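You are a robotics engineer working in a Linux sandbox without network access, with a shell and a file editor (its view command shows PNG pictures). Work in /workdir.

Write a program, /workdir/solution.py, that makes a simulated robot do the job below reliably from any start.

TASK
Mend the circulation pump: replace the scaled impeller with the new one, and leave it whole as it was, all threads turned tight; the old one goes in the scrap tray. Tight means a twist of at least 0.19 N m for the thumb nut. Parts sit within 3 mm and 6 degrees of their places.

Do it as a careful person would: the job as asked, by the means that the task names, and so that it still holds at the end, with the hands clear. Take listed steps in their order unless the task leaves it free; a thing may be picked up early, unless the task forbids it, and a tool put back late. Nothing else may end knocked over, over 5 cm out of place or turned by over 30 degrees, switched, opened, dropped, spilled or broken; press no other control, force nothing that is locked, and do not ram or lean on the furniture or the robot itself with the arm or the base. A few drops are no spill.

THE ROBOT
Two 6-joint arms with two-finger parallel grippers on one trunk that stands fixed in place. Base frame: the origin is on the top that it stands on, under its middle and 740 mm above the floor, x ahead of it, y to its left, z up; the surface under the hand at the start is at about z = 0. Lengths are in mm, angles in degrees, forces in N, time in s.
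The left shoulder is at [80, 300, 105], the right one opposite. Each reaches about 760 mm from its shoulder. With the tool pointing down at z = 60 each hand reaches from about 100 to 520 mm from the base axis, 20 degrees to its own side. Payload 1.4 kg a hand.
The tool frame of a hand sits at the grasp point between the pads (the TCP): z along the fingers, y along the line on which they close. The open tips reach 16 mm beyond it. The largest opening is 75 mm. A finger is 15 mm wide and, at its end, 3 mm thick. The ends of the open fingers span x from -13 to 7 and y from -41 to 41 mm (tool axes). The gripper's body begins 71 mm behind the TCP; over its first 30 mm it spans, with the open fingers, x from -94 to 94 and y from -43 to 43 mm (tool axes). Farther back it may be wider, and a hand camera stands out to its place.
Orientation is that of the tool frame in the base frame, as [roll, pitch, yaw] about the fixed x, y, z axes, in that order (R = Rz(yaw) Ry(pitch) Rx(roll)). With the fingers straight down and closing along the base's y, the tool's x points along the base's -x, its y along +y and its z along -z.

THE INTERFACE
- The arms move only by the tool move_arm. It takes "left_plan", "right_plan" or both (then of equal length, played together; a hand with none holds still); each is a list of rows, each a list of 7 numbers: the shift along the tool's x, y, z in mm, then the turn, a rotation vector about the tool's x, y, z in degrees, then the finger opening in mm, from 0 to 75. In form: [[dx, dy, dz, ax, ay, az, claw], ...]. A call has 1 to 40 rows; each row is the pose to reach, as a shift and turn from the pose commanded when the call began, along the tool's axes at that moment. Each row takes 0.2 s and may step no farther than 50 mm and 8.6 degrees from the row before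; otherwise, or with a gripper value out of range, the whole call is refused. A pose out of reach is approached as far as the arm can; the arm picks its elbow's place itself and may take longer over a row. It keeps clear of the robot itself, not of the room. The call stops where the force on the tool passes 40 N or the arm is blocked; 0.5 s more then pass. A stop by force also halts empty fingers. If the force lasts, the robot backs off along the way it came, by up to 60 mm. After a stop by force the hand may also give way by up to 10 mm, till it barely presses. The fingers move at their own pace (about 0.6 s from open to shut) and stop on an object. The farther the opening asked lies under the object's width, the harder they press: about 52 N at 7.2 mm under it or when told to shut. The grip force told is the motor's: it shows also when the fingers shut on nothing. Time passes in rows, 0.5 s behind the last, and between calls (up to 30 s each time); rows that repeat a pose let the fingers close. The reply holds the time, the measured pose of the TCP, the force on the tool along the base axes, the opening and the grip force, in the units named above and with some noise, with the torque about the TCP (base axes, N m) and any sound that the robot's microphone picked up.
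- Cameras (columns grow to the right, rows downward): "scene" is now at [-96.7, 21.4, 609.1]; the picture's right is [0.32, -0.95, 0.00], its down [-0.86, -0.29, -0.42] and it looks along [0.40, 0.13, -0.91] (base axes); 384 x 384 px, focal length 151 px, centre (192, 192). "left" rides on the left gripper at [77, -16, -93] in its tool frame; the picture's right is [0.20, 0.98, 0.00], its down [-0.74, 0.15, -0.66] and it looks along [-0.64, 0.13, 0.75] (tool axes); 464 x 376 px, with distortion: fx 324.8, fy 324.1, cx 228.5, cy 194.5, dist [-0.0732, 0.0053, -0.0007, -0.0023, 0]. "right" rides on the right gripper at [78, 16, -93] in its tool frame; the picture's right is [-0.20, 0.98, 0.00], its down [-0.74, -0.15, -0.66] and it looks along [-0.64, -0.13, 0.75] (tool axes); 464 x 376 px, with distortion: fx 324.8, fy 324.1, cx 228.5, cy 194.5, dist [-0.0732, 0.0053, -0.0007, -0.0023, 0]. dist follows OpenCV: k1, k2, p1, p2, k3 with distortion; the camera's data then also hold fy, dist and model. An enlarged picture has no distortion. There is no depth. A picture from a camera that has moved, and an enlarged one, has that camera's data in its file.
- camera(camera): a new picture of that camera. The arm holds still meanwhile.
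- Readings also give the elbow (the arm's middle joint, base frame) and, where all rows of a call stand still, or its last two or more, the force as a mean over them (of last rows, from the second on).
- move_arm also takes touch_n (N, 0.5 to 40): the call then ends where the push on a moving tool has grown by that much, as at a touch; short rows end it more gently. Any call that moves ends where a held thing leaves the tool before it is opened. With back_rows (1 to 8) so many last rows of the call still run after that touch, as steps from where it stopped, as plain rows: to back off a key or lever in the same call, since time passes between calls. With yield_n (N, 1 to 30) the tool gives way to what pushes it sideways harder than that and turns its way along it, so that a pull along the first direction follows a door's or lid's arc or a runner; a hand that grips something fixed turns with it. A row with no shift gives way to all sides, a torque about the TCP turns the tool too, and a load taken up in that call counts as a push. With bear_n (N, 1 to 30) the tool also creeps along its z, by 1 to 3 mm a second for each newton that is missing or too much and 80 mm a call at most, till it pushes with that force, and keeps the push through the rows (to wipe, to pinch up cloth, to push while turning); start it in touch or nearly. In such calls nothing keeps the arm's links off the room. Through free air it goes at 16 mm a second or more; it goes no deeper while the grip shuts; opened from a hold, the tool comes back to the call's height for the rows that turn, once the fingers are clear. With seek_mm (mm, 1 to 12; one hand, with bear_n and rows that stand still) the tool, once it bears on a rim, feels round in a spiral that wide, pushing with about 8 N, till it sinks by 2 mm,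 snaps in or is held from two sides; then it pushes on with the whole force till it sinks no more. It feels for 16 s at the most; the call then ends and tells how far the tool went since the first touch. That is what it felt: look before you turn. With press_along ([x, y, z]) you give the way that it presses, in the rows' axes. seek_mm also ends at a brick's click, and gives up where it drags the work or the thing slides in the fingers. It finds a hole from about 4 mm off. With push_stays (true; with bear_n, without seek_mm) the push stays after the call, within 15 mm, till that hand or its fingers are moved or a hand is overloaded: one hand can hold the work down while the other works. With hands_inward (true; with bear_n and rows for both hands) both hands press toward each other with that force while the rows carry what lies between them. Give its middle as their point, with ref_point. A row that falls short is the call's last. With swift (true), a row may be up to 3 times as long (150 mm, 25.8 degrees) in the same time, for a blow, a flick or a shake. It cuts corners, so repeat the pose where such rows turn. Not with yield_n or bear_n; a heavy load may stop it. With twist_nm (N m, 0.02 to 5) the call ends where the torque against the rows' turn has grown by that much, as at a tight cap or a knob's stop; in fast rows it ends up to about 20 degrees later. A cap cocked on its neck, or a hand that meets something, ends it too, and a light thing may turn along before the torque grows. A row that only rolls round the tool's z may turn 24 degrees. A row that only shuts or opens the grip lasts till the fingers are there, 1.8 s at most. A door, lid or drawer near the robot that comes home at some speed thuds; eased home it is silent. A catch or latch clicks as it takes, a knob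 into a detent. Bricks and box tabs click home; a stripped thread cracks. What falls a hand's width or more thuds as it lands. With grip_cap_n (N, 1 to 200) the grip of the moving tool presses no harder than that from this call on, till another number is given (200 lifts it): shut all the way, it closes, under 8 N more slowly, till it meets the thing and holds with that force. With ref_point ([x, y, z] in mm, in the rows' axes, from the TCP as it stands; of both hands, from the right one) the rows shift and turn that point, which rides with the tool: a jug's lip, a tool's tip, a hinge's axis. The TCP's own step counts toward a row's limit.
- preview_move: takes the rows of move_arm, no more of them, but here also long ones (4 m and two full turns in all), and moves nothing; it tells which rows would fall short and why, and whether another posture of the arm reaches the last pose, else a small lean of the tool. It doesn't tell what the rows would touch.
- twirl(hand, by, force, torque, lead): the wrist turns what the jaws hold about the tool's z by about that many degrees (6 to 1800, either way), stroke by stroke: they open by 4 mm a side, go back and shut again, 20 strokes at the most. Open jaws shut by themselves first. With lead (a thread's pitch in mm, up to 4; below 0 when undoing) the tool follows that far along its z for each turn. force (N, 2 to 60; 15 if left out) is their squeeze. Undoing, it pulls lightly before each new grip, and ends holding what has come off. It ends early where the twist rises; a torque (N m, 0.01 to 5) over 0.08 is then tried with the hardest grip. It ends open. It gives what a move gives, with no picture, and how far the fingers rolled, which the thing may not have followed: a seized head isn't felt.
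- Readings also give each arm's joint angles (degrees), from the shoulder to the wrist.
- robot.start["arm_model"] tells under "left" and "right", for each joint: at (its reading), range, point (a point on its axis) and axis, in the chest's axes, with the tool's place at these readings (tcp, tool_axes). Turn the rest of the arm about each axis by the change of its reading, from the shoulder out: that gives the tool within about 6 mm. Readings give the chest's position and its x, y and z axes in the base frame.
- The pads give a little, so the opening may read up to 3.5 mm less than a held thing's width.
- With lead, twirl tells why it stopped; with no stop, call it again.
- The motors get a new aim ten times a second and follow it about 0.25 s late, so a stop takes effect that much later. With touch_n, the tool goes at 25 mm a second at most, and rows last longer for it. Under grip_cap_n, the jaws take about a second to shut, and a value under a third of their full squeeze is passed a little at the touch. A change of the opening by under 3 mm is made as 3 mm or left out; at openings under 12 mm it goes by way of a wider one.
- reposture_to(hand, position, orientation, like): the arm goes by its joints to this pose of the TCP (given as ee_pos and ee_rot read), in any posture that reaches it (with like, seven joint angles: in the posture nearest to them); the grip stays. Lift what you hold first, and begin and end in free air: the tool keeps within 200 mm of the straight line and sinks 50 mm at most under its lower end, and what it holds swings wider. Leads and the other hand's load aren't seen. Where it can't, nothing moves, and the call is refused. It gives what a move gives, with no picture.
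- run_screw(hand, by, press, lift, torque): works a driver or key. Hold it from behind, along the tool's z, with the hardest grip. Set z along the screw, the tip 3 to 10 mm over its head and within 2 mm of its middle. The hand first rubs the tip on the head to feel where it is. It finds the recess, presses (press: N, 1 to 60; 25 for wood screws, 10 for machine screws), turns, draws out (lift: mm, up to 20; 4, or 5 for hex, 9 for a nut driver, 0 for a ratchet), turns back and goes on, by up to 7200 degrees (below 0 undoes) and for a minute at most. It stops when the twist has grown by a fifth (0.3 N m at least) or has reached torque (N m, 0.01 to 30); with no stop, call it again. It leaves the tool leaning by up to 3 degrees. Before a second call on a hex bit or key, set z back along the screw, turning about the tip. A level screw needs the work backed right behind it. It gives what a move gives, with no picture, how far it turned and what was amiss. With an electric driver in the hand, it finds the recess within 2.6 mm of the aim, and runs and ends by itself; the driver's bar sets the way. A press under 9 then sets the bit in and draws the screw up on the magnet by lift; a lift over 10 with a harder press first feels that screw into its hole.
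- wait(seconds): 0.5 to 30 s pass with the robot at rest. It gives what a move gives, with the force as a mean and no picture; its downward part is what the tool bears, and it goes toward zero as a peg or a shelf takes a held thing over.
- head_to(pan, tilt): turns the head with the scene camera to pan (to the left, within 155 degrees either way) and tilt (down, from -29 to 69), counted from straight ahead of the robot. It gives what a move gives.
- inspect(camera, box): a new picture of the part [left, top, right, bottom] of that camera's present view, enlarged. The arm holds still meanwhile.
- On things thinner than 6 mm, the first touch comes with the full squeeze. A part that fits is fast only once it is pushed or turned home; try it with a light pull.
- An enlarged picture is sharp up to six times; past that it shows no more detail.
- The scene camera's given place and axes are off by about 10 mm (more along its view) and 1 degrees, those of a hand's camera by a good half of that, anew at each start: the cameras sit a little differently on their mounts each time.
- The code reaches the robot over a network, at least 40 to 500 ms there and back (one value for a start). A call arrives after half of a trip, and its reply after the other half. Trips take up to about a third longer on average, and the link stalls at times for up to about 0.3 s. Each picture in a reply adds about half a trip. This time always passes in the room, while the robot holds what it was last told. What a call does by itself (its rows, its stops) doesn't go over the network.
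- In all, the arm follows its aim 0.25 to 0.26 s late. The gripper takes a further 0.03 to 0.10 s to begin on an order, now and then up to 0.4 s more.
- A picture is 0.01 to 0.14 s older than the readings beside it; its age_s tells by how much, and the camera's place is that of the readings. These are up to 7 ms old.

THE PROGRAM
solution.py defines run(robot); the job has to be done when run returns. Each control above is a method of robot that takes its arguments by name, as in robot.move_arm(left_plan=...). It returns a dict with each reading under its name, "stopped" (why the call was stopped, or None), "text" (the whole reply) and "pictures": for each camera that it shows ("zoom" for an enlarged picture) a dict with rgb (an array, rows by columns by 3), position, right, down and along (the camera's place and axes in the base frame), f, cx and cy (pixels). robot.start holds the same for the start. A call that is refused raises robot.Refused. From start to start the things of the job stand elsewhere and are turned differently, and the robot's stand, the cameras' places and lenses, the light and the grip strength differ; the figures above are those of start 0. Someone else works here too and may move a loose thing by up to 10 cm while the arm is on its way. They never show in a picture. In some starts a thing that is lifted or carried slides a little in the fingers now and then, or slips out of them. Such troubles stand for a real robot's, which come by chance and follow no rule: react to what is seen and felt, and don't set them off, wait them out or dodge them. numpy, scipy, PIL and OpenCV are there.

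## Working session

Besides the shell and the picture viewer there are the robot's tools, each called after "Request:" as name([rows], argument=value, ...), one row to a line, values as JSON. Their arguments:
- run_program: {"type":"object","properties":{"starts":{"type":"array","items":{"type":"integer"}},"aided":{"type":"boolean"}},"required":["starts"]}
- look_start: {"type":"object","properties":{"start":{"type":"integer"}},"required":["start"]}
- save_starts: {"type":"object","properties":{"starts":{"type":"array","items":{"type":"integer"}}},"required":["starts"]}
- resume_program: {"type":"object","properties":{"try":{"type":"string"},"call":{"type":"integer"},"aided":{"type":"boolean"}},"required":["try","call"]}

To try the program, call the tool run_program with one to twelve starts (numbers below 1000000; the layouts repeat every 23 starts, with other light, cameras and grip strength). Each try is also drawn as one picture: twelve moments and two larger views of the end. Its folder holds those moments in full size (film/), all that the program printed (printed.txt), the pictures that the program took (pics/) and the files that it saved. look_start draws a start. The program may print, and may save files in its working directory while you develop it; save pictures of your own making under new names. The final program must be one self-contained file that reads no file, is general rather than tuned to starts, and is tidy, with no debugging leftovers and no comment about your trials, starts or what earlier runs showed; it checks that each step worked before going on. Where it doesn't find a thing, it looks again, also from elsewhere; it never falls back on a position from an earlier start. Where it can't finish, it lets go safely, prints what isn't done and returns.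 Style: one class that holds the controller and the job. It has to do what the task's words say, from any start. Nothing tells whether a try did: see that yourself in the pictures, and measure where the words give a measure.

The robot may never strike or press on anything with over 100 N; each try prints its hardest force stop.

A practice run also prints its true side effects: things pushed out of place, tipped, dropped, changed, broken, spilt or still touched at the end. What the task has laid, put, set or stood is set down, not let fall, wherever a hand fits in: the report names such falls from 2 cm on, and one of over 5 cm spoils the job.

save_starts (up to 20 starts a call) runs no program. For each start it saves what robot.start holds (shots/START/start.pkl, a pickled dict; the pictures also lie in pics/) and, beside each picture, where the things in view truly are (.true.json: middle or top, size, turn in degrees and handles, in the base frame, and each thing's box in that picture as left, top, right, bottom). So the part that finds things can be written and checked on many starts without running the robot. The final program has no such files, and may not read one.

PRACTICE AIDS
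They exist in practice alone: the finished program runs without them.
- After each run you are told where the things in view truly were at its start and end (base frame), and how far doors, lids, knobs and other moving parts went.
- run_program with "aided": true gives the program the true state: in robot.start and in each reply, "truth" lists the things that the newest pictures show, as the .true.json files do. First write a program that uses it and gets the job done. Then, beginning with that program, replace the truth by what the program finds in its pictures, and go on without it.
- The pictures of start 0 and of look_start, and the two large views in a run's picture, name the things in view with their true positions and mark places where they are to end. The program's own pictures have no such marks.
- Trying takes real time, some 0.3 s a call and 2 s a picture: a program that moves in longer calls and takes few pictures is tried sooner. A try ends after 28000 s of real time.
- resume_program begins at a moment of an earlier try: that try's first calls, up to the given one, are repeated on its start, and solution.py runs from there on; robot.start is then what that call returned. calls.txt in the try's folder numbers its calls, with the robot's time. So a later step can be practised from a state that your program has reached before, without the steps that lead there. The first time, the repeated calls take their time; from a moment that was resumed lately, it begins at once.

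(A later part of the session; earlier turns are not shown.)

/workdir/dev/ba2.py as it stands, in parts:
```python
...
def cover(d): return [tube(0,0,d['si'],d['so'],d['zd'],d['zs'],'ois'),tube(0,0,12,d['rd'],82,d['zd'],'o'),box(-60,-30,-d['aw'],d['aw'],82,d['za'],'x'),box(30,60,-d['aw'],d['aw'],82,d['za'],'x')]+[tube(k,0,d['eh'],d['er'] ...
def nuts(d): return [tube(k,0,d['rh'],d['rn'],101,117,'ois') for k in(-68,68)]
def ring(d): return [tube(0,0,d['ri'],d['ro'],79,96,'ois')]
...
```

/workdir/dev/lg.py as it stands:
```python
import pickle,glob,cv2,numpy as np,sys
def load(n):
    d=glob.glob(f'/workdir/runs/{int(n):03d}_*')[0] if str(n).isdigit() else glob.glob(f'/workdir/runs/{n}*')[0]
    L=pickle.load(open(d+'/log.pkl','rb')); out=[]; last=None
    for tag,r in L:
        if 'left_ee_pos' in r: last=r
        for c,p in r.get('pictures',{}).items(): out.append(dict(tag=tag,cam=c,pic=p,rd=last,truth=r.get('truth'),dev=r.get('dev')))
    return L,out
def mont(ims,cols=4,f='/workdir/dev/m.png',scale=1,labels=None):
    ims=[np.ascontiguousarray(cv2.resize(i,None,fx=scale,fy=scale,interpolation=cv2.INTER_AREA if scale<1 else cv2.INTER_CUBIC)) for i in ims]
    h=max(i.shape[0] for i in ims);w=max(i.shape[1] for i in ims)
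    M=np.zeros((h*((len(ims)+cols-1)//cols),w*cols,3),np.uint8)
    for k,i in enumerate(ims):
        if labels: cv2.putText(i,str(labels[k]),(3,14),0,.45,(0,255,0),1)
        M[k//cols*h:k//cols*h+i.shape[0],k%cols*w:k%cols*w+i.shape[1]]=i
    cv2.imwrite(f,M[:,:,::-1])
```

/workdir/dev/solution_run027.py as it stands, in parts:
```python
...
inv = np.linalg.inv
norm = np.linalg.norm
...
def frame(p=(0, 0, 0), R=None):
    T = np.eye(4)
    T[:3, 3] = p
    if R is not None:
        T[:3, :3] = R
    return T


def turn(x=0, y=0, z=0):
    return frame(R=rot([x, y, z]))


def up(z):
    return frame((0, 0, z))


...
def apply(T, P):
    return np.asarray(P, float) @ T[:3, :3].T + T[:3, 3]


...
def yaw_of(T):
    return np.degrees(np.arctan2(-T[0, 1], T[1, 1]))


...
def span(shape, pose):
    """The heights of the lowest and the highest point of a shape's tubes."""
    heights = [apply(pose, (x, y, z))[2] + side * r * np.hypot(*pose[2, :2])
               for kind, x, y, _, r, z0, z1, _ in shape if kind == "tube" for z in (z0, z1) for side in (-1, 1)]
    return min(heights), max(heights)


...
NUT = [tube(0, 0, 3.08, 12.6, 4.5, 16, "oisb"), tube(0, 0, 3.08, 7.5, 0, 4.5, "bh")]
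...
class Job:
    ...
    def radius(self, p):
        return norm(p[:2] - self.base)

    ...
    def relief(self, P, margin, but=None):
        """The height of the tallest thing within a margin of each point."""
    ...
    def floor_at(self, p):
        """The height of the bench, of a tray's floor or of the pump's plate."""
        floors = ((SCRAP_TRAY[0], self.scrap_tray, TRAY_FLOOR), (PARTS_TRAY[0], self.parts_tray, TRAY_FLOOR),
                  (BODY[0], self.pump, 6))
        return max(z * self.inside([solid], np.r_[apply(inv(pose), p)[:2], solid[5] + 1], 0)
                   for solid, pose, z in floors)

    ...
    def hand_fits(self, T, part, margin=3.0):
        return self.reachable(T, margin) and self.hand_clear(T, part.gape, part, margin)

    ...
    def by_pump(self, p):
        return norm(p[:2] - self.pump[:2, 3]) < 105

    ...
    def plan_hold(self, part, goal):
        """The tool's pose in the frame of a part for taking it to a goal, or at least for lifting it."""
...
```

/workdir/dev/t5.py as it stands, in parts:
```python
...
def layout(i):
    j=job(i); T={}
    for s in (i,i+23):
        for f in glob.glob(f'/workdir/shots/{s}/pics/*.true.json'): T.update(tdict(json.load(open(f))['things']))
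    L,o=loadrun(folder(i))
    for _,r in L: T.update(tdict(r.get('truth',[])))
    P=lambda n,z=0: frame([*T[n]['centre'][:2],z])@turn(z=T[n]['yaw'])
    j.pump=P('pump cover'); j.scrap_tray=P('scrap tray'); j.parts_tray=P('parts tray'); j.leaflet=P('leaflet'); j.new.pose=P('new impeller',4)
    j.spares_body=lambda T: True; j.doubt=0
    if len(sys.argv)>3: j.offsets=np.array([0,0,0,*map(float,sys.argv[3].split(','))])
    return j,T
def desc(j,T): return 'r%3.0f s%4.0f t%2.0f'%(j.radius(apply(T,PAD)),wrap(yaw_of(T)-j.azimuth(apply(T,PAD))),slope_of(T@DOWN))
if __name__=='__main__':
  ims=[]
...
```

```bash
cd /workdir; ls runs | tail -14; d=runs/027_start142; ls $d; cat $d/printed.txt; tail -30 $d/calls.txt | cut -c1-200; ls $d/pics | grep png | tail -12; cat dev/p2.py | sed -n 1,265p
```

```text
026_start134
026_start135
027_start130
027_start136
027_start137
027_start138
027_start139
027_start140
027_start141
027_start142
027_start143
027_start144
027_start145
027_start146
calls.txt
film
film.png
pics
printed.txt
solution.py
Stopped: the thumb nut is out of the hand's reach. Not done: tightening a thumb nut, checking the scrap tray.
564 764.2 s camera
565 767.1 s move_arm
566 770.0 s move_arm
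567 772.7 s move_arm
568 772.8 s camera
569 775.2 s move_arm
570 778.1 s move_arm
571 780.3 s move_arm
572 780.5 s camera
573 783.4 s move_arm
574 786.2 s move_arm
575 788.4 s move_arm
576 788.6 s camera
577 790.5 s move_arm
578 791.7 s move_arm
579 793.0 s move_arm
580 794.2 s move_arm
581 795.4 s move_arm
582 796.7 s move_arm
583 797.9 s move_arm
584 799.3 s move_arm
585 800.5 s move_arm
586 802.4 s move_arm
587 803.9 s move_arm
588 804.9 s move_arm
589 806.0 s move_arm
590 806.1 s camera
591 808.1 s move_arm
592 809.1 s move_arm
593 812.2 s move_arm
577_left.png
585_left.png
589_left.png
593_left.png
598_left.png
602_left.png
606_left.png
610_left.png
614_left.png
619_left.png
623_left.png
637_left.png
    # ---- pictures

    @staticmethod
    def camera_pose(picture):
        axes = np.array([picture["right"], picture["down"], picture["along"]]).T
        return frame(picture["position"], Rotation.from_matrix(axes).as_matrix())

    @staticmethod
    def project(picture, X):
        z = np.maximum(X[..., 2], 1.0)
        x, y = X[..., 0] / z, X[..., 1] / z
        if "dist" in picture:
            k1, k2, p1, p2, k3 = picture["dist"]
            r2 = np.minimum(x * x + y * y, 3)
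            g = 1 + r2 * (k1 + r2 * (k2 + r2 * k3))
            x, y = x * g + 2 * p1 * x * y + p2 * (r2 + 2 * x * x), y * g + p1 * (r2 + 2 * y * y) + 2 * p2 * x * y
        fx, fy = picture["f"], picture.get("fy", picture["f"])
        return np.stack([fx * x + picture["cx"] - 0.5, fy * y + picture["cy"] - 0.5], -1)

    def snap(self):
        """A picture of the hand camera, with the camera's true pose."""
        picture = self.call("camera", camera="left")["pictures"]["left"]
        return self.mask_fingers(dict(picture, pose=self.tool() @ inv(self.mount)))

    def enlarge(self, picture, p):
        """A new picture of the hand camera's present view that shows a point as from close by."""
        X = apply(inv(picture["pose"]), p)
        size = np.array(picture["hidden"].shape[::-1])
        half = size / 2 * min(0.9, 140 / norm(X))
        middle = np.clip(self.project(picture, X), half, size - half)
        window = [int(a) for a in (*(middle - half), *(middle + half))]
        zoom = self.call("inspect", camera="left", box=window)["pictures"]["zoom"]
        pose = picture["pose"] @ inv(self.camera_pose(picture)) @ self.camera_pose(zoom)
        return self.mask_fingers(dict(zoom, pose=pose))

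    def mask_fingers(self, picture):
        far = [[5.9, 30, -66], [5.9, 0, -70], [-70, 1.4, -58]]
        outline = np.vstack([FINGER, far]) + [0, self.state["left_gripper_width"] / 2, 0]
        hidden = np.zeros(picture["rgb"].shape[:2], np.uint8)
        for side in (-1, 1):
            for corners in ([0, 1, 2, 3, 4, 7, 8], [4, 5, 6, 7, 8]):
                uv = self.project(picture, apply(inv(picture["pose"]) @ self.tool(), outline[corners] * [1, side, 1]))
                cv2.fillConvexPoly(hidden, cv2.convexHull(np.round(uv).astype(np.int32)), 1)
        return self.prepare(picture, cv2.dilate(hidden, np.ones((7, 7), np.uint8)) > 0)

    def overview(self):
        """The bench in the scene camera, joined from enlarged tiles."""
        whole = self.call("camera", camera="scene")["pictures"]["scene"]
        pose = self.camera_pose(whole)
        bench = [(x, y, z) for x, y in ((60, -250), (0, 620), (520, -300), (600, 600)) for z in (0, 100)]
        uv = self.project(whole, apply(inv(pose), bench))
        size, tile, zoom = len(whole["rgb"]), 96, 4
        counts = np.minimum(np.ceil(np.ptp(uv, axis=0) / tile - 0.25), size // tile).astype(int)
        corner = np.clip((uv.min(0) + uv.max(0) - counts * tile) / 2, 0, size - counts * tile).astype(int)
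        rows = []
        for top in corner[1] + tile * np.arange(counts[1]):
            boxes = [[int(left), int(top), int(left + tile), int(top + tile)]
                     for left in corner[0] + tile * np.arange(counts[0])]
            tiles = [self.call("inspect", camera="scene", box=b)["pictures"]["zoom"]["rgb"] for b in boxes]
            rows.append(np.hstack([cv2.resize(t, (tile * zoom, tile * zoom)) for t in tiles]))
        return self.prepare(dict(rgb=np.vstack(rows), pose=pose, f=whole["f"] * zoom,
                                 cx=(whole["cx"] - corner[0]) * zoom, cy=(whole["cy"] - corner[1]) * zoom))

    def prepare(self, picture, hidden=None):
        image = cv2.GaussianBlur(np.sqrt(picture["rgb"].astype(np.float32) + 10) * 16, (0, 0), 0.7)
        hidden = np.zeros(image.shape[:2], bool) if hidden is None else hidden
        return dict(picture, image=image, hidden=hidden, slant=self.slant(image, hidden))

    @staticmethod
    def slant(image, hidden, blur=1.2):
        """At each pixel the cosine and sine of twice the edge's direction, fading where there is no edge."""
        soft = cv2.GaussianBlur(image, (0, 0), blur)
        gx, gy = cv2.Sobel(soft, -1, 1, 0) / 8, cv2.Sobel(soft, -1, 0, 1) / 8
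        xx, xy, yy = (gx * gx).sum(2), (gx * gy).sum(2), (gy * gy).sum(2)
        return (np.stack([xx - yy, 2 * xy]) / (xx + yy + 16) * ~hidden).astype(np.float32)

    # ---- outline fitting

    @staticmethod
    def outline(shape, eye, step):
        """Points and tangents of a shape's marked edges."""
        points, tangents = [], []

        def add_line(a, b, step):
            a, b = np.array(a, float), np.array(b, float)
            n = max(3, int(norm(b - a) / step))
            points.append(a + (np.arange(n)[:, None] + 0.5) / n * (b - a))
            tangents.append(np.tile((b - a) / norm(b - a), (n, 1)))

        for kind, a, b, c, d, z0, z1, edges in shape:
            if kind == "box":
                if "x" in edges:
                    for y in (c, d):
                        add_line((a, y, z1), (b, y, z1), step * (2 if z1 < 10 else 1))
                if "y" in edges:
                    for x in (a, b):
                        add_line((x, c, z1), (x, d, z1), step * (2 if z1 < 10 else 1))
                continue
            for mark, r, z in (("o", d, z1), ("i", c, z1), ("b", d, z0), ("h", c, z0)):
                if mark in edges:
                    t = np.linspace(0, 2 * np.pi, max(20, int(2 * np.pi * r / step)), endpoint=False)
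                    points.append(np.c_[a + r * np.cos(t), b + r * np.sin(t), 0 * t + z])
                    tangents.append(np.c_[-np.sin(t), np.cos(t), 0 * t])
            for t in np.arange(0, 360, 18) if "k" in edges else ():
                hub, rim = (np.array([a, b, z1]) + r * rot([0, 0, t])[:, 0] for r in (c + 1, d))
                add_line(hub, rim, step)
                add_line(rim, rim + (0, 0, z0 - z1), step)
            if "s" in edges:
                toward = np.arctan2(eye[1] - b, eye[0] - a)
                spread = np.arccos(min(1, d / max(1e-6, np.hypot(eye[0] - a, eye[1] - b))))
                for t in (toward - spread, toward + spread):
                    x, y = a + d * np.cos(t), b + d * np.sin(t)
                    add_line((x, y, z0), (x, y, z1), step)
        return np.vstack(points), np.vstack(tangents)

    @staticmethod
    def inside(shape, P, margin):
        x, y, z = P[..., 0], P[..., 1], P[..., 2]
        hit = np.zeros(x.shape, bool)
        for kind, a, b, c, d, z0, z1, _ in shape:
            level = (z > z0 + min(margin, 0)) & (z < z1 - margin)
            if kind == "box":
                hit |= level & (x > a + margin) & (x < b - margin) & (y > c + margin) & (y < d - margin)
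            else:
                r2 = (x - a) ** 2 + (y - b) ** 2
                hit |= level & (r2 < (d - margin) ** 2) & (r2 >= (max(0, c + margin) ** 2 if c else 0))
        return hit

    def on_picture(self, picture, pose, P, tangents):
        """Pixels and edge normals of model points, and which of them are in view."""
        X = apply(pose, P)
        uv = self.project(picture, X)
        t = self.project(picture, apply(pose, P + 0.2 * tangents)) - uv
        t /= norm(t, axis=1)[:, None] + 1e-9
        h, w = picture["hidden"].shape
        ahead = (X[:, 2] > 20) & (norm(X[:, :2], axis=1) < 1.6 * X[:, 2])
        seen = ahead & (uv > 3).all(1) & (uv < [w - 4, h - 4]).all(1)
        seen[seen] = ~picture["hidden"][uv[seen, 1].astype(int), uv[seen, 0].astype(int)]
        return uv, np.c_[t[:, 1], -t[:, 0]], seen

    def visible(self, picture, shape, pose, others=(), step=2.0):
        """Edge points of a shape that the camera sees, with their pixels and normals."""
        eye = inv(pose)[:3, 3]
        P, tangents = self.outline(shape, eye, step)
        uv, normals, seen = self.on_picture(picture, pose, P, tangents)
        rays = eye - P[seen]
        rays = P[seen][:, None] + (rays / norm(rays, axis=1)[:, None])[:, None] * RAY[:, None]
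        covered = self.inside(shape, rays, 0.3).any(1)
        for other, its_pose in others:
            covered |= self.inside(other, apply(inv(its_pose) @ pose, rays[:, 3:]), -0.7).any(1)
        seen[seen] = ~covered
        return P[seen], uv[seen], normals[seen]

    @staticmethod
    def edge_search(picture, uv, normals, reach):
        """Nearest clear edge along each normal: its pixel and its weight."""
        s = np.arange(-reach - 1, reach + 1.01, 0.5)
        along = np.c_[-normals[:, 1], normals[:, 0]]
        profile = 0
        for k in (-1.3, 0, 1.3):
            q = (uv[:, None] + normals[:, None] * s[:, None] + k * along[:, None]).astype(np.float32)
            profile = profile + cv2.remap(picture["image"], q[..., 0], q[..., 1], cv2.INTER_LINEAR,
                                          borderMode=cv2.BORDER_REPLICATE) / 3
        g = norm(profile[:, 4:] - profile[:, :-4], axis=2) / 2
        s = s[3:-3]
        before, here, after = g[:, :-2], g[:, 1:-1], g[:, 2:]
        peak = (here >= before) & (here > after)
        merit = np.where(peak, np.sqrt(np.minimum(here, 25)) * np.exp(-(s / reach) ** 2), 0)
        at = np.arange(len(uv)), merit.argmax(1)
        shift = s[at[1]] + 0.25 * (before[at] - after[at]) / np.minimum(before[at] - 2 * here[at] + after[at], -1e-6)
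        weight = np.clip((here[at] - 1.5) / 6, 0, 1) * (merit[at] > 0)
        return uv + normals * np.clip(shift, -reach, reach)[:, None], weight

    @staticmethod
    def slide(picture, uv, normals, reach):
        """How well the edges agree with the picture, for every shift within reach."""
        slant = np.pad(picture["slant"], ((0, 0), (reach, reach), (reach, reach)))
        size = 2 * reach + 1
        score = np.zeros((size, size), np.float32)
        for (u, v), (nx, ny) in zip(np.round(uv).astype(int), normals.astype(np.float32)):
            cosine, sine = slant[:, v:v + size, u:u + size]
            score += cosine * (nx * nx - ny * ny) + sine * (2 * nx * ny)
        return score / max(1, len(uv))

    def refine(self, picture, sample, prior, spread, start=None, reaches=(6, 4, 3, 2, 2)):
        """Fits a pose to the edges. sample(pose) gives points, pixels and normals.

        prior is the expected pose and spread its uncertainty along and about its own axes.
        Returns the pose, the share of points that lie on an edge, and the pose's uncertainty.
        """
        x = np.zeros(6) if start is None else vec_of(inv(prior) @ start)
        stiffness = np.asarray(spread, float) ** -2
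        for reach in reaches:
            P, uv, normals = sample(prior @ pose_of(x))
            if len(P) < 12:
                return prior, 0.0, np.asarray(spread, float)
            found, weight = self.edge_search(picture, uv, normals, reach)

            def misses(x):
                return ((self.project(picture, apply(prior @ pose_of(x), P)) - found) * normals).sum(1)

            for _ in range(3):
                r = misses(x)
                J = np.stack([(misses(x + 1e-3 * e) - r) / 1e-3 for e in np.eye(6)], 1)
                w = weight / (1 + (4 * r / reach) ** 2) ** 1.5 / 0.6 ** 2
                H = J.T @ (J * w[:, None]) + np.diag(stiffness)
                x = x - np.linalg.solve(H, J.T @ (w * r) + x * stiffness)
        share = np.mean((np.abs(misses(x)) < 0.8) & (weight > 0.15))
        return prior @ pose_of(x), share, np.sqrt(np.diag(inv(H)))

    def locate(self, picture, shape, pose, centre, spread, others=(), reach=0, depths=(0,), yaws=(0,), keep=3):
        """Pose of a shape in the camera's frame, searched for around the expected one."""
        centre = frame(centre)

        def sample(T, step=2.0):
            P, uv, normals = self.visible(picture, shape, T @ inv(centre), others, step)
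            return P - centre[:3, 3], uv, normals

        prior = pose @ centre
        starts = []
        for depth in depths if reach else ():
            for yaw in yaws:
                T = frame(prior[:3, 3] / norm(prior[:3, 3]) * depth) @ prior @ turn(z=yaw)
                P, uv, normals = sample(T, 3.0)
                if len(P) >= 12:
                    score = self.slide(picture, uv, normals, reach)
                    v, u = np.unravel_index(score.argmax(), score.shape)
                    shift = np.array([u - reach, v - reach, 0]) * T[2, 3] / picture["f"]
                    starts.append((score.max(), frame(shift) @ T))
        starts = [T for _, T in sorted(starts, key=lambda s: -s[0])[:keep]] or [prior]
        T, share, doubt = max((self.refine(picture, sample, prior, spread, T) for T in starts), key=lambda fit: fit[1])
        return T @ inv(centre), share, doubt

    def finger_edges(self, width):
        points, tangents = [], []
        for side in (-1, 1):
            for k, count in enumerate((20, 8, 2, 14, 20)):
                if k < 2 and side < 0 and width < 45:
                    continue
                edge = FINGER[k + 1] - FINGER[k]
                u = np.linspace(0.1, 0.9, count) if count > 2 else np.array([0.35, 0.6])
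                points.append((FINGER[k] + u[:, None] * edge + [0, width / 2, 0]) * [1, side, 1])
                tangents.append(np.tile(edge / norm(edge) * [1, side, 1], (count, 1)))
        return np.vstack(points), np.vstack(tangents)

    def fit_mount(self, picture, width):
        """The tool's pose in the camera's frame, from the outline of the empty fingers."""
        picture = self.prepare(picture)
        P, tangents = self.finger_edges(width)

        def sample(T):
            uv, normals, seen = self.on_picture(picture, T, P, tangents)
            return P[seen], uv[seen], normals[seen]

        told = inv(self.camera_pose(picture)) @ self.reading()
        starts = []
        for depth in range(-32, 33, 4):
            T = frame([0, 0, depth]) @ told
            score = self.slide(picture, *sample(T)[1:], 40)
            v, u = np.unravel_index(score.argmax(), score.shape)
            starts.append((score.max(), frame(np.array([u - 40, v - 40, 0]) * T[2, 3] / picture["f"]) @ T))
        starts.sort(key=lambda s: -s[0])
        fits = [self.refine(picture, sample, told, [12, 12, 12, 0.6, 0.6, 0.6], T) for _, T in starts[:3]]
        return max(fits, key=lambda fit: fit[1])
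```

```bash
cd /workdir/dev; cat sv.py; cat ed.py; cat final.py; ls ../runs/027_start142/film; grep -h "LANDED" ../runs/023*/dbg.txt | cut -c1-170 | head -60
```

```text
import sys;sys.path.insert(0,'..')
import glob
exec(compile(''.join(open(f).read() for f in sorted(glob.glob('p[0-9].py'))),'all.py','exec'))
open('all.py','w').write(''.join(open(f).read() for f in sorted(glob.glob('p[0-9].py'))))
from lg import *
np.set_printoptions(suppress=True,precision=2,linewidth=170)
def folder(i): return [d.split('/')[-1] for d in sorted(glob.glob(f'/workdir/runs/01[45]_start{i}'))][0]
def job(i):
    class R: start=pickle.load(open(f'/workdir/shots/{i%23 if i>39 else i}/start.pkl','rb'))
    return Job(R)
def loadrun(name):
    L=pickle.load(open(f'/workdir/runs/{name}/log.pkl','rb')); out=[]; last=None
    for tag,r in L:
        if 'left_ee_pos' in r: last=r
        for c,p in r.get('pictures',{}).items():
            if p['rgb'].ndim<3: p['rgb']=cv2.imdecode(p['rgb'],1)
            out.append(dict(n=r.get('n'),tag=tag,cam=c,pic=p,rd=last,truth=r.get('truth'),dev=r.get('dev')))
    return L,out
def hand(j,p):
    d=p['dev']; j.mount=d['mount']; j.state=dict(p['rd'],left_gripper_width=d['width'])
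    j.call=lambda *a,**k: dict(pictures=dict(left=p['pic'])); j.tool=lambda: d['tool']
    pic=Job.snap(j); del j.call, j.tool
    return pic
def tdict(t): 
    o={}
    for x in t:
        n=x['name']
        if n=='thumb nut': n='nut1' if 'nut0' in o else 'nut0'
        o[n]=x
    return o
import re
def sub(f,a,b,n=1):
    s=open(f).read(); assert s.count(a)>=1,(f,a[:60]); assert n==0 or s.count(a)==n,(f,s.count(a),a[:60]); open(f,'w').write(s.replace(a,b))
def method(f,name,new):
    s=open(f).read(); m=re.search(r'(    @staticmethod\n)?    def %s\(.*?(?=^    def |^    @static|^    # ----|^def |\Z)'%name,s,re.S|re.M); assert m,(f,name)
    open(f,'w').write(s[:m.start()]+(new.strip('\n')+'\n\n' if new else '')+s[m.end():])
import ast,re
src=''.join(open(f'/workdir/dev/p{k}.py').read().rstrip('\n')+'\n\n' for k in range(1,8))+'\ndef run(robot):\n    Job(robot).work()\n'
open('/workdir/solution.py','w').write(src)
t=ast.parse(src)
names=[n.name for n in ast.walk(t) if isinstance(n,ast.FunctionDef)]+[e.id for n in t.body if isinstance(n,ast.Assign) for x in n.targets for e in ast.walk(x) if isinstance(e,ast.Name)]+[a.asname or a.name for n in t.body if isinstance(n,(ast.Import,ast.ImportFrom)) for a in n.names]
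print('unused:',[n for n in names if len(re.findall(r'\b%s\b'%n,src))<2 and n not in('run','__init__')])
print('dups:',{n for n in names if names.count(n)>1})
L=src.split('\n'); print(len(L),'lines; longest',max(map(len,L)),'over 130:',sum(len(l)>130 for l in L))
00_0s.png
01_35s.png
02_91s.png
03_120s.png
04_150s.png
05_190s.png
06_266s.png
07_331s.png
08_415s.png
09_511s.png
10_699s.png
11_812s.png
LANDED | true [83.0, 636.0, 12.0] tilt 180 yaw 82.0 err [0.5 5.8 3.3] rel [-254.  -88.   18.] slope 1
LANDED | true [213.0, 377.0, 109.0] tilt 0 yaw 84.0 err [ 3.2  3.2 -0. ] rel [ 28.  -7. 109.] slope 1
LANDED | true [82.0, 617.0, 17.0] tilt 90 yaw -4.0 err [-0.9 11.1 -3.9] rel [-240.  -95.   14.] slope 89
LANDED | true [247.0, 26.0, 10.0] tilt 22 yaw -148.0 err [0.4 2.  2.5] rel [139. -74.  11.] slope 22
LANDED | true [183.0, 89.0, 13.0] tilt 90 yaw -120.0 err [1.3 2.  1.2] rel [ 109. -158.   13.] slope 89
LANDED | true [310.0, -11.0, 8.0] tilt 180 yaw 132.0 err [ 1.1  1.3 -2.1] rel [147.  -2.   5.] slope 1
LANDED | true [308.0, 65.0, 14.0] tilt 180 yaw 135.0 err [ 1.8  2.2 -2.5] rel [ 78. -34.  11.] slope 1
LANDED | true [263.0, 47.0, 109.0] tilt 0 yaw -101.0 err [-105.2  -91.8 -102.4] rel [176. -84.   4.] slope 1
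LANDED | true [283.0, 143.0, 109.0] tilt 0 yaw 15.0 err [-0.2  0.9  1. ] rel [-30.  -0. 110.] slope 1
LANDED | true [170.0, -107.0, 8.0] tilt 0 yaw 34.0 err [-0.1 -2.   4.3] rel [240. -62.  13.] slope 1
LANDED | true [106.0, 94.0, 13.0] tilt 90 yaw 100.0 err [ 2.   0.4 -9.5] rel [  73. -223.   -0.] slope 22
LANDED | true [394.0, 300.0, 109.0] tilt 0 yaw -136.0 err [ 1.8  0.  -0.5] rel [-68.   0. 109.] slope 0
LANDED | true [453.0, 417.0, 8.0] tilt 180 yaw 145.0 err [ 2.7 -0.5 -3.6] rel [ -57. -181.    4.] slope 0
```

```bash
cd /workdir; ls runs/027_start142/pics | grep png | tr '\n' ' ' | cut -c1-3000 | tail -c 900; tail -12 runs/027_start142/calls.txt; wc -l runs/027_start142/calls.txt
```

```text
g 206_left.png 210_left.png 215_left.png 221_left.png 224_left.png 231_left.png 233_left.png 234_zoom.png 238_left.png 246_left.png 258_left.png 262_left.png 273_left.png 276_left.png 283_left.png 294_left.png 297_left.png 310_left.png 313_left.png 320_left.png 335_left.png 337_left.png 339_left.png 343_left.png 356_left.png 359_left.png 363_left.png 372_left.png 379_left.png 381_left.png 386_left.png 391_left.png 426_left.png 430_left.png 436_left.png 443_left.png 446_left.png 452_left.png 455_left.png 465_left.png 468_left.png 472_left.png 477_left.png 479_left.png 484_left.png 489_left.png 494_left.png 499_left.png 517_left.png 521_left.png 527_left.png 534_left.png 537_left.png 541_left.png 546_left.png 568_left.png 570_left.png 577_left.png 585_left.png 589_left.png 593_left.png 598_left.png 602_left.png 606_left.png 610_left.png 614_left.png 619_left.png 623_left.png 637_left.png 
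582 796.7 s move_arm
583 797.9 s move_arm
584 799.3 s move_arm
585 800.5 s move_arm
586 802.4 s move_arm
587 803.9 s move_arm
588 804.9 s move_arm
589 806.0 s move_arm
590 806.1 s camera
591 808.1 s move_arm
592 809.1 s move_arm
593 812.2 s move_arm
593 runs/027_start142/calls.txt
```

```bash
cd /workdir; python - <<'E'
import cv2,numpy as np
d='runs/027_start142/pics/'
ims=[cv2.resize(cv2.imread(d+n),(696,564)) for n in ('231_left.png','233_left.png','234_zoom.png')]
cv2.imwrite('/tmp/a.png',np.hstack(ims))
E
```

```text
(no output)
```

View /tmp/a.png

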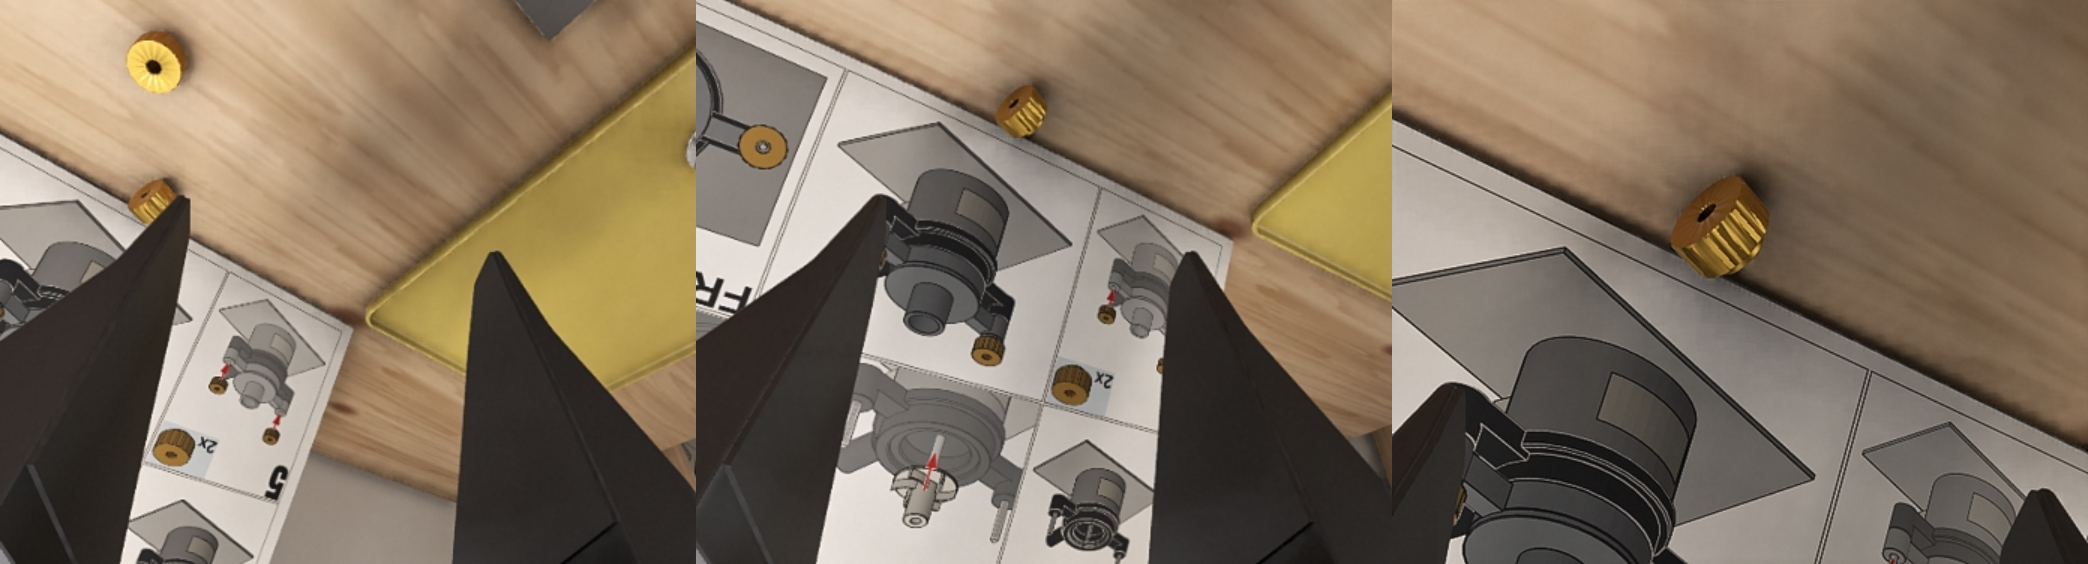

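```bash
cd /workdir/dev; cat > t25.py <<'E'
# coverage of the grip planner for fallen nuts
from t5 import *
import collections
def cases(j,T,rng,n):
    lf=j.leaflet.copy()
    out=[]
    def nutpose(c,slope,heading,floor=0):
        P=frame(c)@turn(z=heading)@turn(y=slope)@up(-8)
        return up(floor-span(NUT,P)[0])@P
    walls_=[('leaf',lf,(-200,200),-94,-1),]
    for name,P,hx,hy in (('scrap',j.scrap_tray,70,70),('tray',j.parts_tray,125,155),('plate',j.pump,84.4,54.5)):
        for k in range(4):
            a,b=(hx,hy) if k%2==0 else (hy,hx)
            walls_.append((name,P@turn(z=90*k),(-a,a),-b,-1))
    for kind in ('free','leaf','scrap','tray','plate'):
      for slope in (90,180,0,22):
        got=0
        for _ in range(400):
            if got>=n: break
            if kind=='free':
                c=j.pump[:3,3]+np.r_[rng.normal(0,130,2),0]; h=rng.uniform(0,360)
                if j.relief(c[None],25).any() or j.floor_at(c): continue
                if apply(inv(lf),c)[1]>-120: continue
            else:
                W=[w for w in walls_ if w[0]==kind]; _,P,(a,b),y,_=W[rng.integers(len(W))]
                d={'leaf':{90:8.5,180:12.6,0:10,22:11}[slope],'plate':11 if slope==90 else 12.6}.get(kind,13.5)
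                c=apply(P,(rng.uniform(a,b),y-d,0)); h=yaw_of(P)+180*rng.integers(2)+rng.normal(0,10) if slope==90 else rng.uniform(0,360)
                if norm(c[:2]-j.pump[:2,3])>260: continue
                if kind!='plate' and apply(inv(P),j.pump[:3,3])[1]>y: continue
                if kind!='leaf' and apply(inv(lf),c)[1]>-105: continue
            if c[0]<40 or j.radius(c)<90 or norm(c[:2])<80: continue
            out.append((kind,slope,nutpose(c,slope,h))); got+=1
    return out
if __name__=='__main__':
  res=[]
  for i in range(int(sys.argv[1]),int(sys.argv[2])):
    j,T=layout(i); rng=np.random.default_rng(i); nut=j.nuts[0]; nut.place='bench'; j.nuts[1].place='bench'; j.nuts[1].pose=frame((0,-600,0))
    nut.pose=frame((0,-650,0)); j.new.place='pump'; j.old.place='scrap'; j.old.pose=j.scrap_tray@up(4)
    true=j.leaflet.copy()
    for kind,slope,P in cases(j,T,rng,1):
        j.leaflet=true@frame((0,rng.normal(0,4),0)); nut.pose=P; t0=time.time()
        keep=(j.cover.place,j.ring.place,j.new.place)
        if j.by_pump(P[:3,3]):
            for p in (j.cover,j.ring,j.new): p.place='bench'; p.pose=frame((0,-800,0))
        try:
            h=j.plan_hold(nut,'bench' if j.by_pump(P[:3,3]) else 'pump'); U=P@h
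            r=('end' if abs(h[2,1])>.7 else 'rim')+('' if j.hand_fits(U,nut,1) else '?'); d=desc(j,U)
        except RuntimeError: r='none'; d=''
        j.cover.place,j.ring.place,j.new.place=keep; j.leaflet=true
        res.append((i,kind,slope,r,j.radius(P[:3,3]),d,time.time()-t0,P))
  pickle.dump(res,open(f'/tmp/cov_{sys.argv[1]}.pkl','wb'))
E
cat > t26.py <<'E'
import pickle,collections,numpy as np,sys
R=pickle.load(open('/tmp/cov_0.pkl','rb'))+pickle.load(open('/tmp/cov_12.pkl','rb'))
C=collections.defaultdict(collections.Counter)
for i,kind,slope,r,rad,d,t,P in R: C[kind,slope][r]+=1
for k,v in C.items(): print(k,dict(v))
print('none:',sorted((round(x[4]),x[0],x[1],x[2]) for x in R if x[3]=='none'))
print('max t',max(x[6] for x in R))
E
sed -i 's/^    if len(sys.argv)>3:/    if len(sys.argv)>3 and "," in sys.argv[3]:/' t5.py
export OMP_NUM_THREADS=1; (time python t25.py 0 12) 2>&1 | tail -5 & python t25.py 12 23 2>&1 | tail -5; wait; python t26.py
```

```text
real	3m1.807s
user	3m0.448s
sys	0m0.153s
('free', 90) {'rim': 23}
('free', 180) {'rim': 23}
('free', 0) {'rim': 23}
('free', 22) {'rim': 23}
('scrap', 90) {'none': 23}
('scrap', 180) {'none': 2, 'rim': 21}
('scrap', 0) {'rim': 22, 'none': 1}
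('scrap', 22) {'none': 15, 'rim': 8}
('tray', 90) {'none': 23}
('tray', 180) {'rim': 16, 'none': 7}
('tray', 0) {'rim': 19, 'none': 4}
('tray', 22) {'none': 16, 'rim': 7}
('plate', 90) {'rim': 12, 'none': 11}
('plate', 180) {'none': 5, 'rim': 18}
('plate', 0) {'rim': 21, 'none': 2}
('plate', 22) {'rim': 13, 'none': 10}
('leaf', 90) {'none': 19}
('leaf', 180) {'none': 14, 'rim': 5}
('leaf', 0) {'none': 17, 'rim': 2}
('leaf', 22) {'rim': 4, 'none': 15}
none: [(125, 16, 'plate', 90), (130, 7, 'tray', 22), (164, 17, 'plate', 90), (168, 7, 'tray', 90), (174, 7, 'scrap', 22), (175, 15, 'tray', 22), (179, 7, 'scrap', 90), (188, 4, 'scrap', 22), (199, 9, 'tray', 22), (202, 16, 'scrap', 90), (211, 16, 'plate', 22), (216, 22, 'plate', 22), (237, 8, 'scrap', 90), (242, 5, 'scrap', 90), (243, 3, 'scrap', 90), (243, 10, 'scrap', 90), (252, 9, 'plate', 22), (253, 17, 'scrap', 90), (260, 17, 'plate', 0), (271, 8, 'plate', 180), (274, 4, 'scrap', 90), (274, 22, 'plate', 180), (274, 22, 'scrap', 90), (278, 7, 'plate', 90), (279, 15, 'plate', 90), (279, 21, 'scrap', 22), (285, 14, 'plate', 90), (292, 0, 'scrap', 22), (292, 3, 'scrap', 22), (292, 20, 'scrap', 22), (296, 0, 'plate', 180), (299, 1, 'plate', 22), (299, 18, 'scrap', 90), (301, 16, 'tray', 90), (301, 21, 'scrap', 90), (305, 18, 'scrap', 22), (306, 3, 'plate', 90), (307, 17, 'tray', 90), (310, 19, 'scrap', 90), (312, 14, 'scrap', 22), (313, 1, 'scrap', 90), (314, 1, 'scrap', 22), (314, 13, 'scrap', 22), (315, 16, 'tray', 22), (318, 8, 'tray', 90), (319, 0, 'scrap', 180), (322, 2, 'scrap', 90), (322, 6, 'plate', 22), (323, 7, 'leaf', 22), (323, 15, 'plate', 22), (323, 20, 'scrap', 90), (327, 9, 'tray', 90), (331, 12, 'plate', 90), (333, 7, 'leaf', 90), (335, 7, 'leaf', 0), (336, 13, 'scrap', 90), (339, 6, 'tray', 90), (342, 11, 'scrap',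 90), (344, 8, 'plate', 22), (347, 7, 'leaf', 180), (349, 21, 'plate', 22), (353, 6, 'scrap', 22), (355, 6, 'scrap', 90), (359, 0, 'scrap', 90), (359, 1, 'plate', 90), (359, 19, 'tray', 90), (360, 0, 'tray', 90), (361, 12, 'plate', 22), (363, 15, 'tray', 90), (365, 10, 'tray', 22), (368, 21, 'plate', 90), (369, 3, 'plate', 180), (371, 3, 'tray', 22), (376, 17, 'tray', 22), (378, 9, 'plate', 180), (380, 20, 'plate', 90), (382, 12, 'scrap', 90), (387, 11, 'scrap', 22), (390, 16, 'leaf', 0), (390, 16, 'leaf', 90), (393, 14, 'scrap', 90), (394, 21, 'tray', 180), (395, 4, 'tray', 22), (395, 20, 'tray', 0), (403, 3, 'tray', 90), (407, 11, 'tray', 180), (408, 2, 'scrap', 22), (408, 13, 'tray', 0), (413, 22, 'tray', 90), (415, 6, 'plate', 90), (418, 21, 'tray', 90), (421, 13, 'tray', 180), (428, 6, 'tray', 180), (430, 11, 'tray', 22), (432, 20, 'tray', 180), (434, 3, 'tray', 180), (434, 12, 'tray', 90), (436, 20, 'tray', 90), (439, 5, 'tray', 90), (449, 5, 'leaf', 180), (452, 3, 'leaf', 90), (453, 5, 'leaf', 22), (455, 3, 'leaf', 0), (455, 5, 'leaf', 90), (457, 5, 'leaf', 0), (458, 6, 'plate', 0), (459, 2, 'tray', 90), (459, 11, 'tray', 90), (460, 8, 'tray', 22), (463, 4, 'tray', 90), (463, 8, 'leaf', 180), (463, 10, 'tray', 90), (467, 10, 'leaf', 22), (473, 3, 'leaf', 180), (473, 20, 'plate', 22), (478, 8, 'leaf', 22), (478, 8, 'leaf', 90), (478, 14, 'tray', 90), (479, 10, 'leaf', 0), (480, 14, 'tray', 22), (481, 19, 'leaf', 0), (483, 0, 'tray', 22), (483, 15, 'scrap', 180), (484, 14, 'tray', 180), (487, 19, 'leaf', 90), (488, 10, 'leaf', 90), (489, 9, 'leaf', 180), (489, 15, 'scrap', 90), (492, 15, 'scrap', 0), (496, 8, 'leaf', 0), (499, 13, 'leaf', 180), (499, 21, 'leaf', 180), (501, 2, 'leaf', 0), (501, 2, 'leaf', 90), (501, 12, 'leaf', 0), (501, 12, 'leaf', 90), (502, 1, 'leaf',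 90), (503, 2, 'leaf', 22), (503, 9, 'leaf', 22), (503, 18, 'leaf', 0), (503, 21, 'leaf', 0), (504, 6, 'leaf', 180), (505, 1, 'leaf', 0), (506, 13, 'leaf', 0), (506, 15, 'leaf', 90), (507, 12, 'leaf', 180), (507, 20, 'leaf', 90), (510, 20, 'tray', 22), (511, 21, 'leaf', 90), (512, 18, 'tray', 90), (513, 9, 'leaf', 90), (513, 9, 'scrap', 90), (514, 10, 'leaf', 180), (514, 22, 'leaf', 22), (515, 1, 'leaf', 180), (517, 1, 'tray', 22), (518, 6, 'leaf', 90), (518, 21, 'leaf', 22), (519, 18, 'leaf', 90), (521, 1, 'tray', 90), (521, 22, 'leaf', 90), (522, 11, 'leaf', 90), (523, 22, 'leaf', 180), (524, 6, 'leaf', 22), (525, 2, 'leaf', 180), (526, 6, 'tray', 22), (528, 12, 'leaf', 22), (529, 9, 'scrap', 22), (530, 15, 'scrap', 22), (531, 11, 'leaf', 22), (534, 6, 'leaf', 0), (534, 13, 'leaf', 90), (537, 20, 'leaf', 180), (543, 20, 'leaf', 0), (544, 13, 'tray', 90), (545, 19, 'leaf', 22), (550, 15, 'leaf', 0), (550, 22, 'leaf', 0), (557, 18, 'leaf', 22), (560, 21, 'tray', 22), (578, 21, 'tray', 0), (583, 13, 'leaf', 22), (586, 6, 'tray', 0), (600, 15, 'leaf', 22)]
max t 2.712754011154175
```

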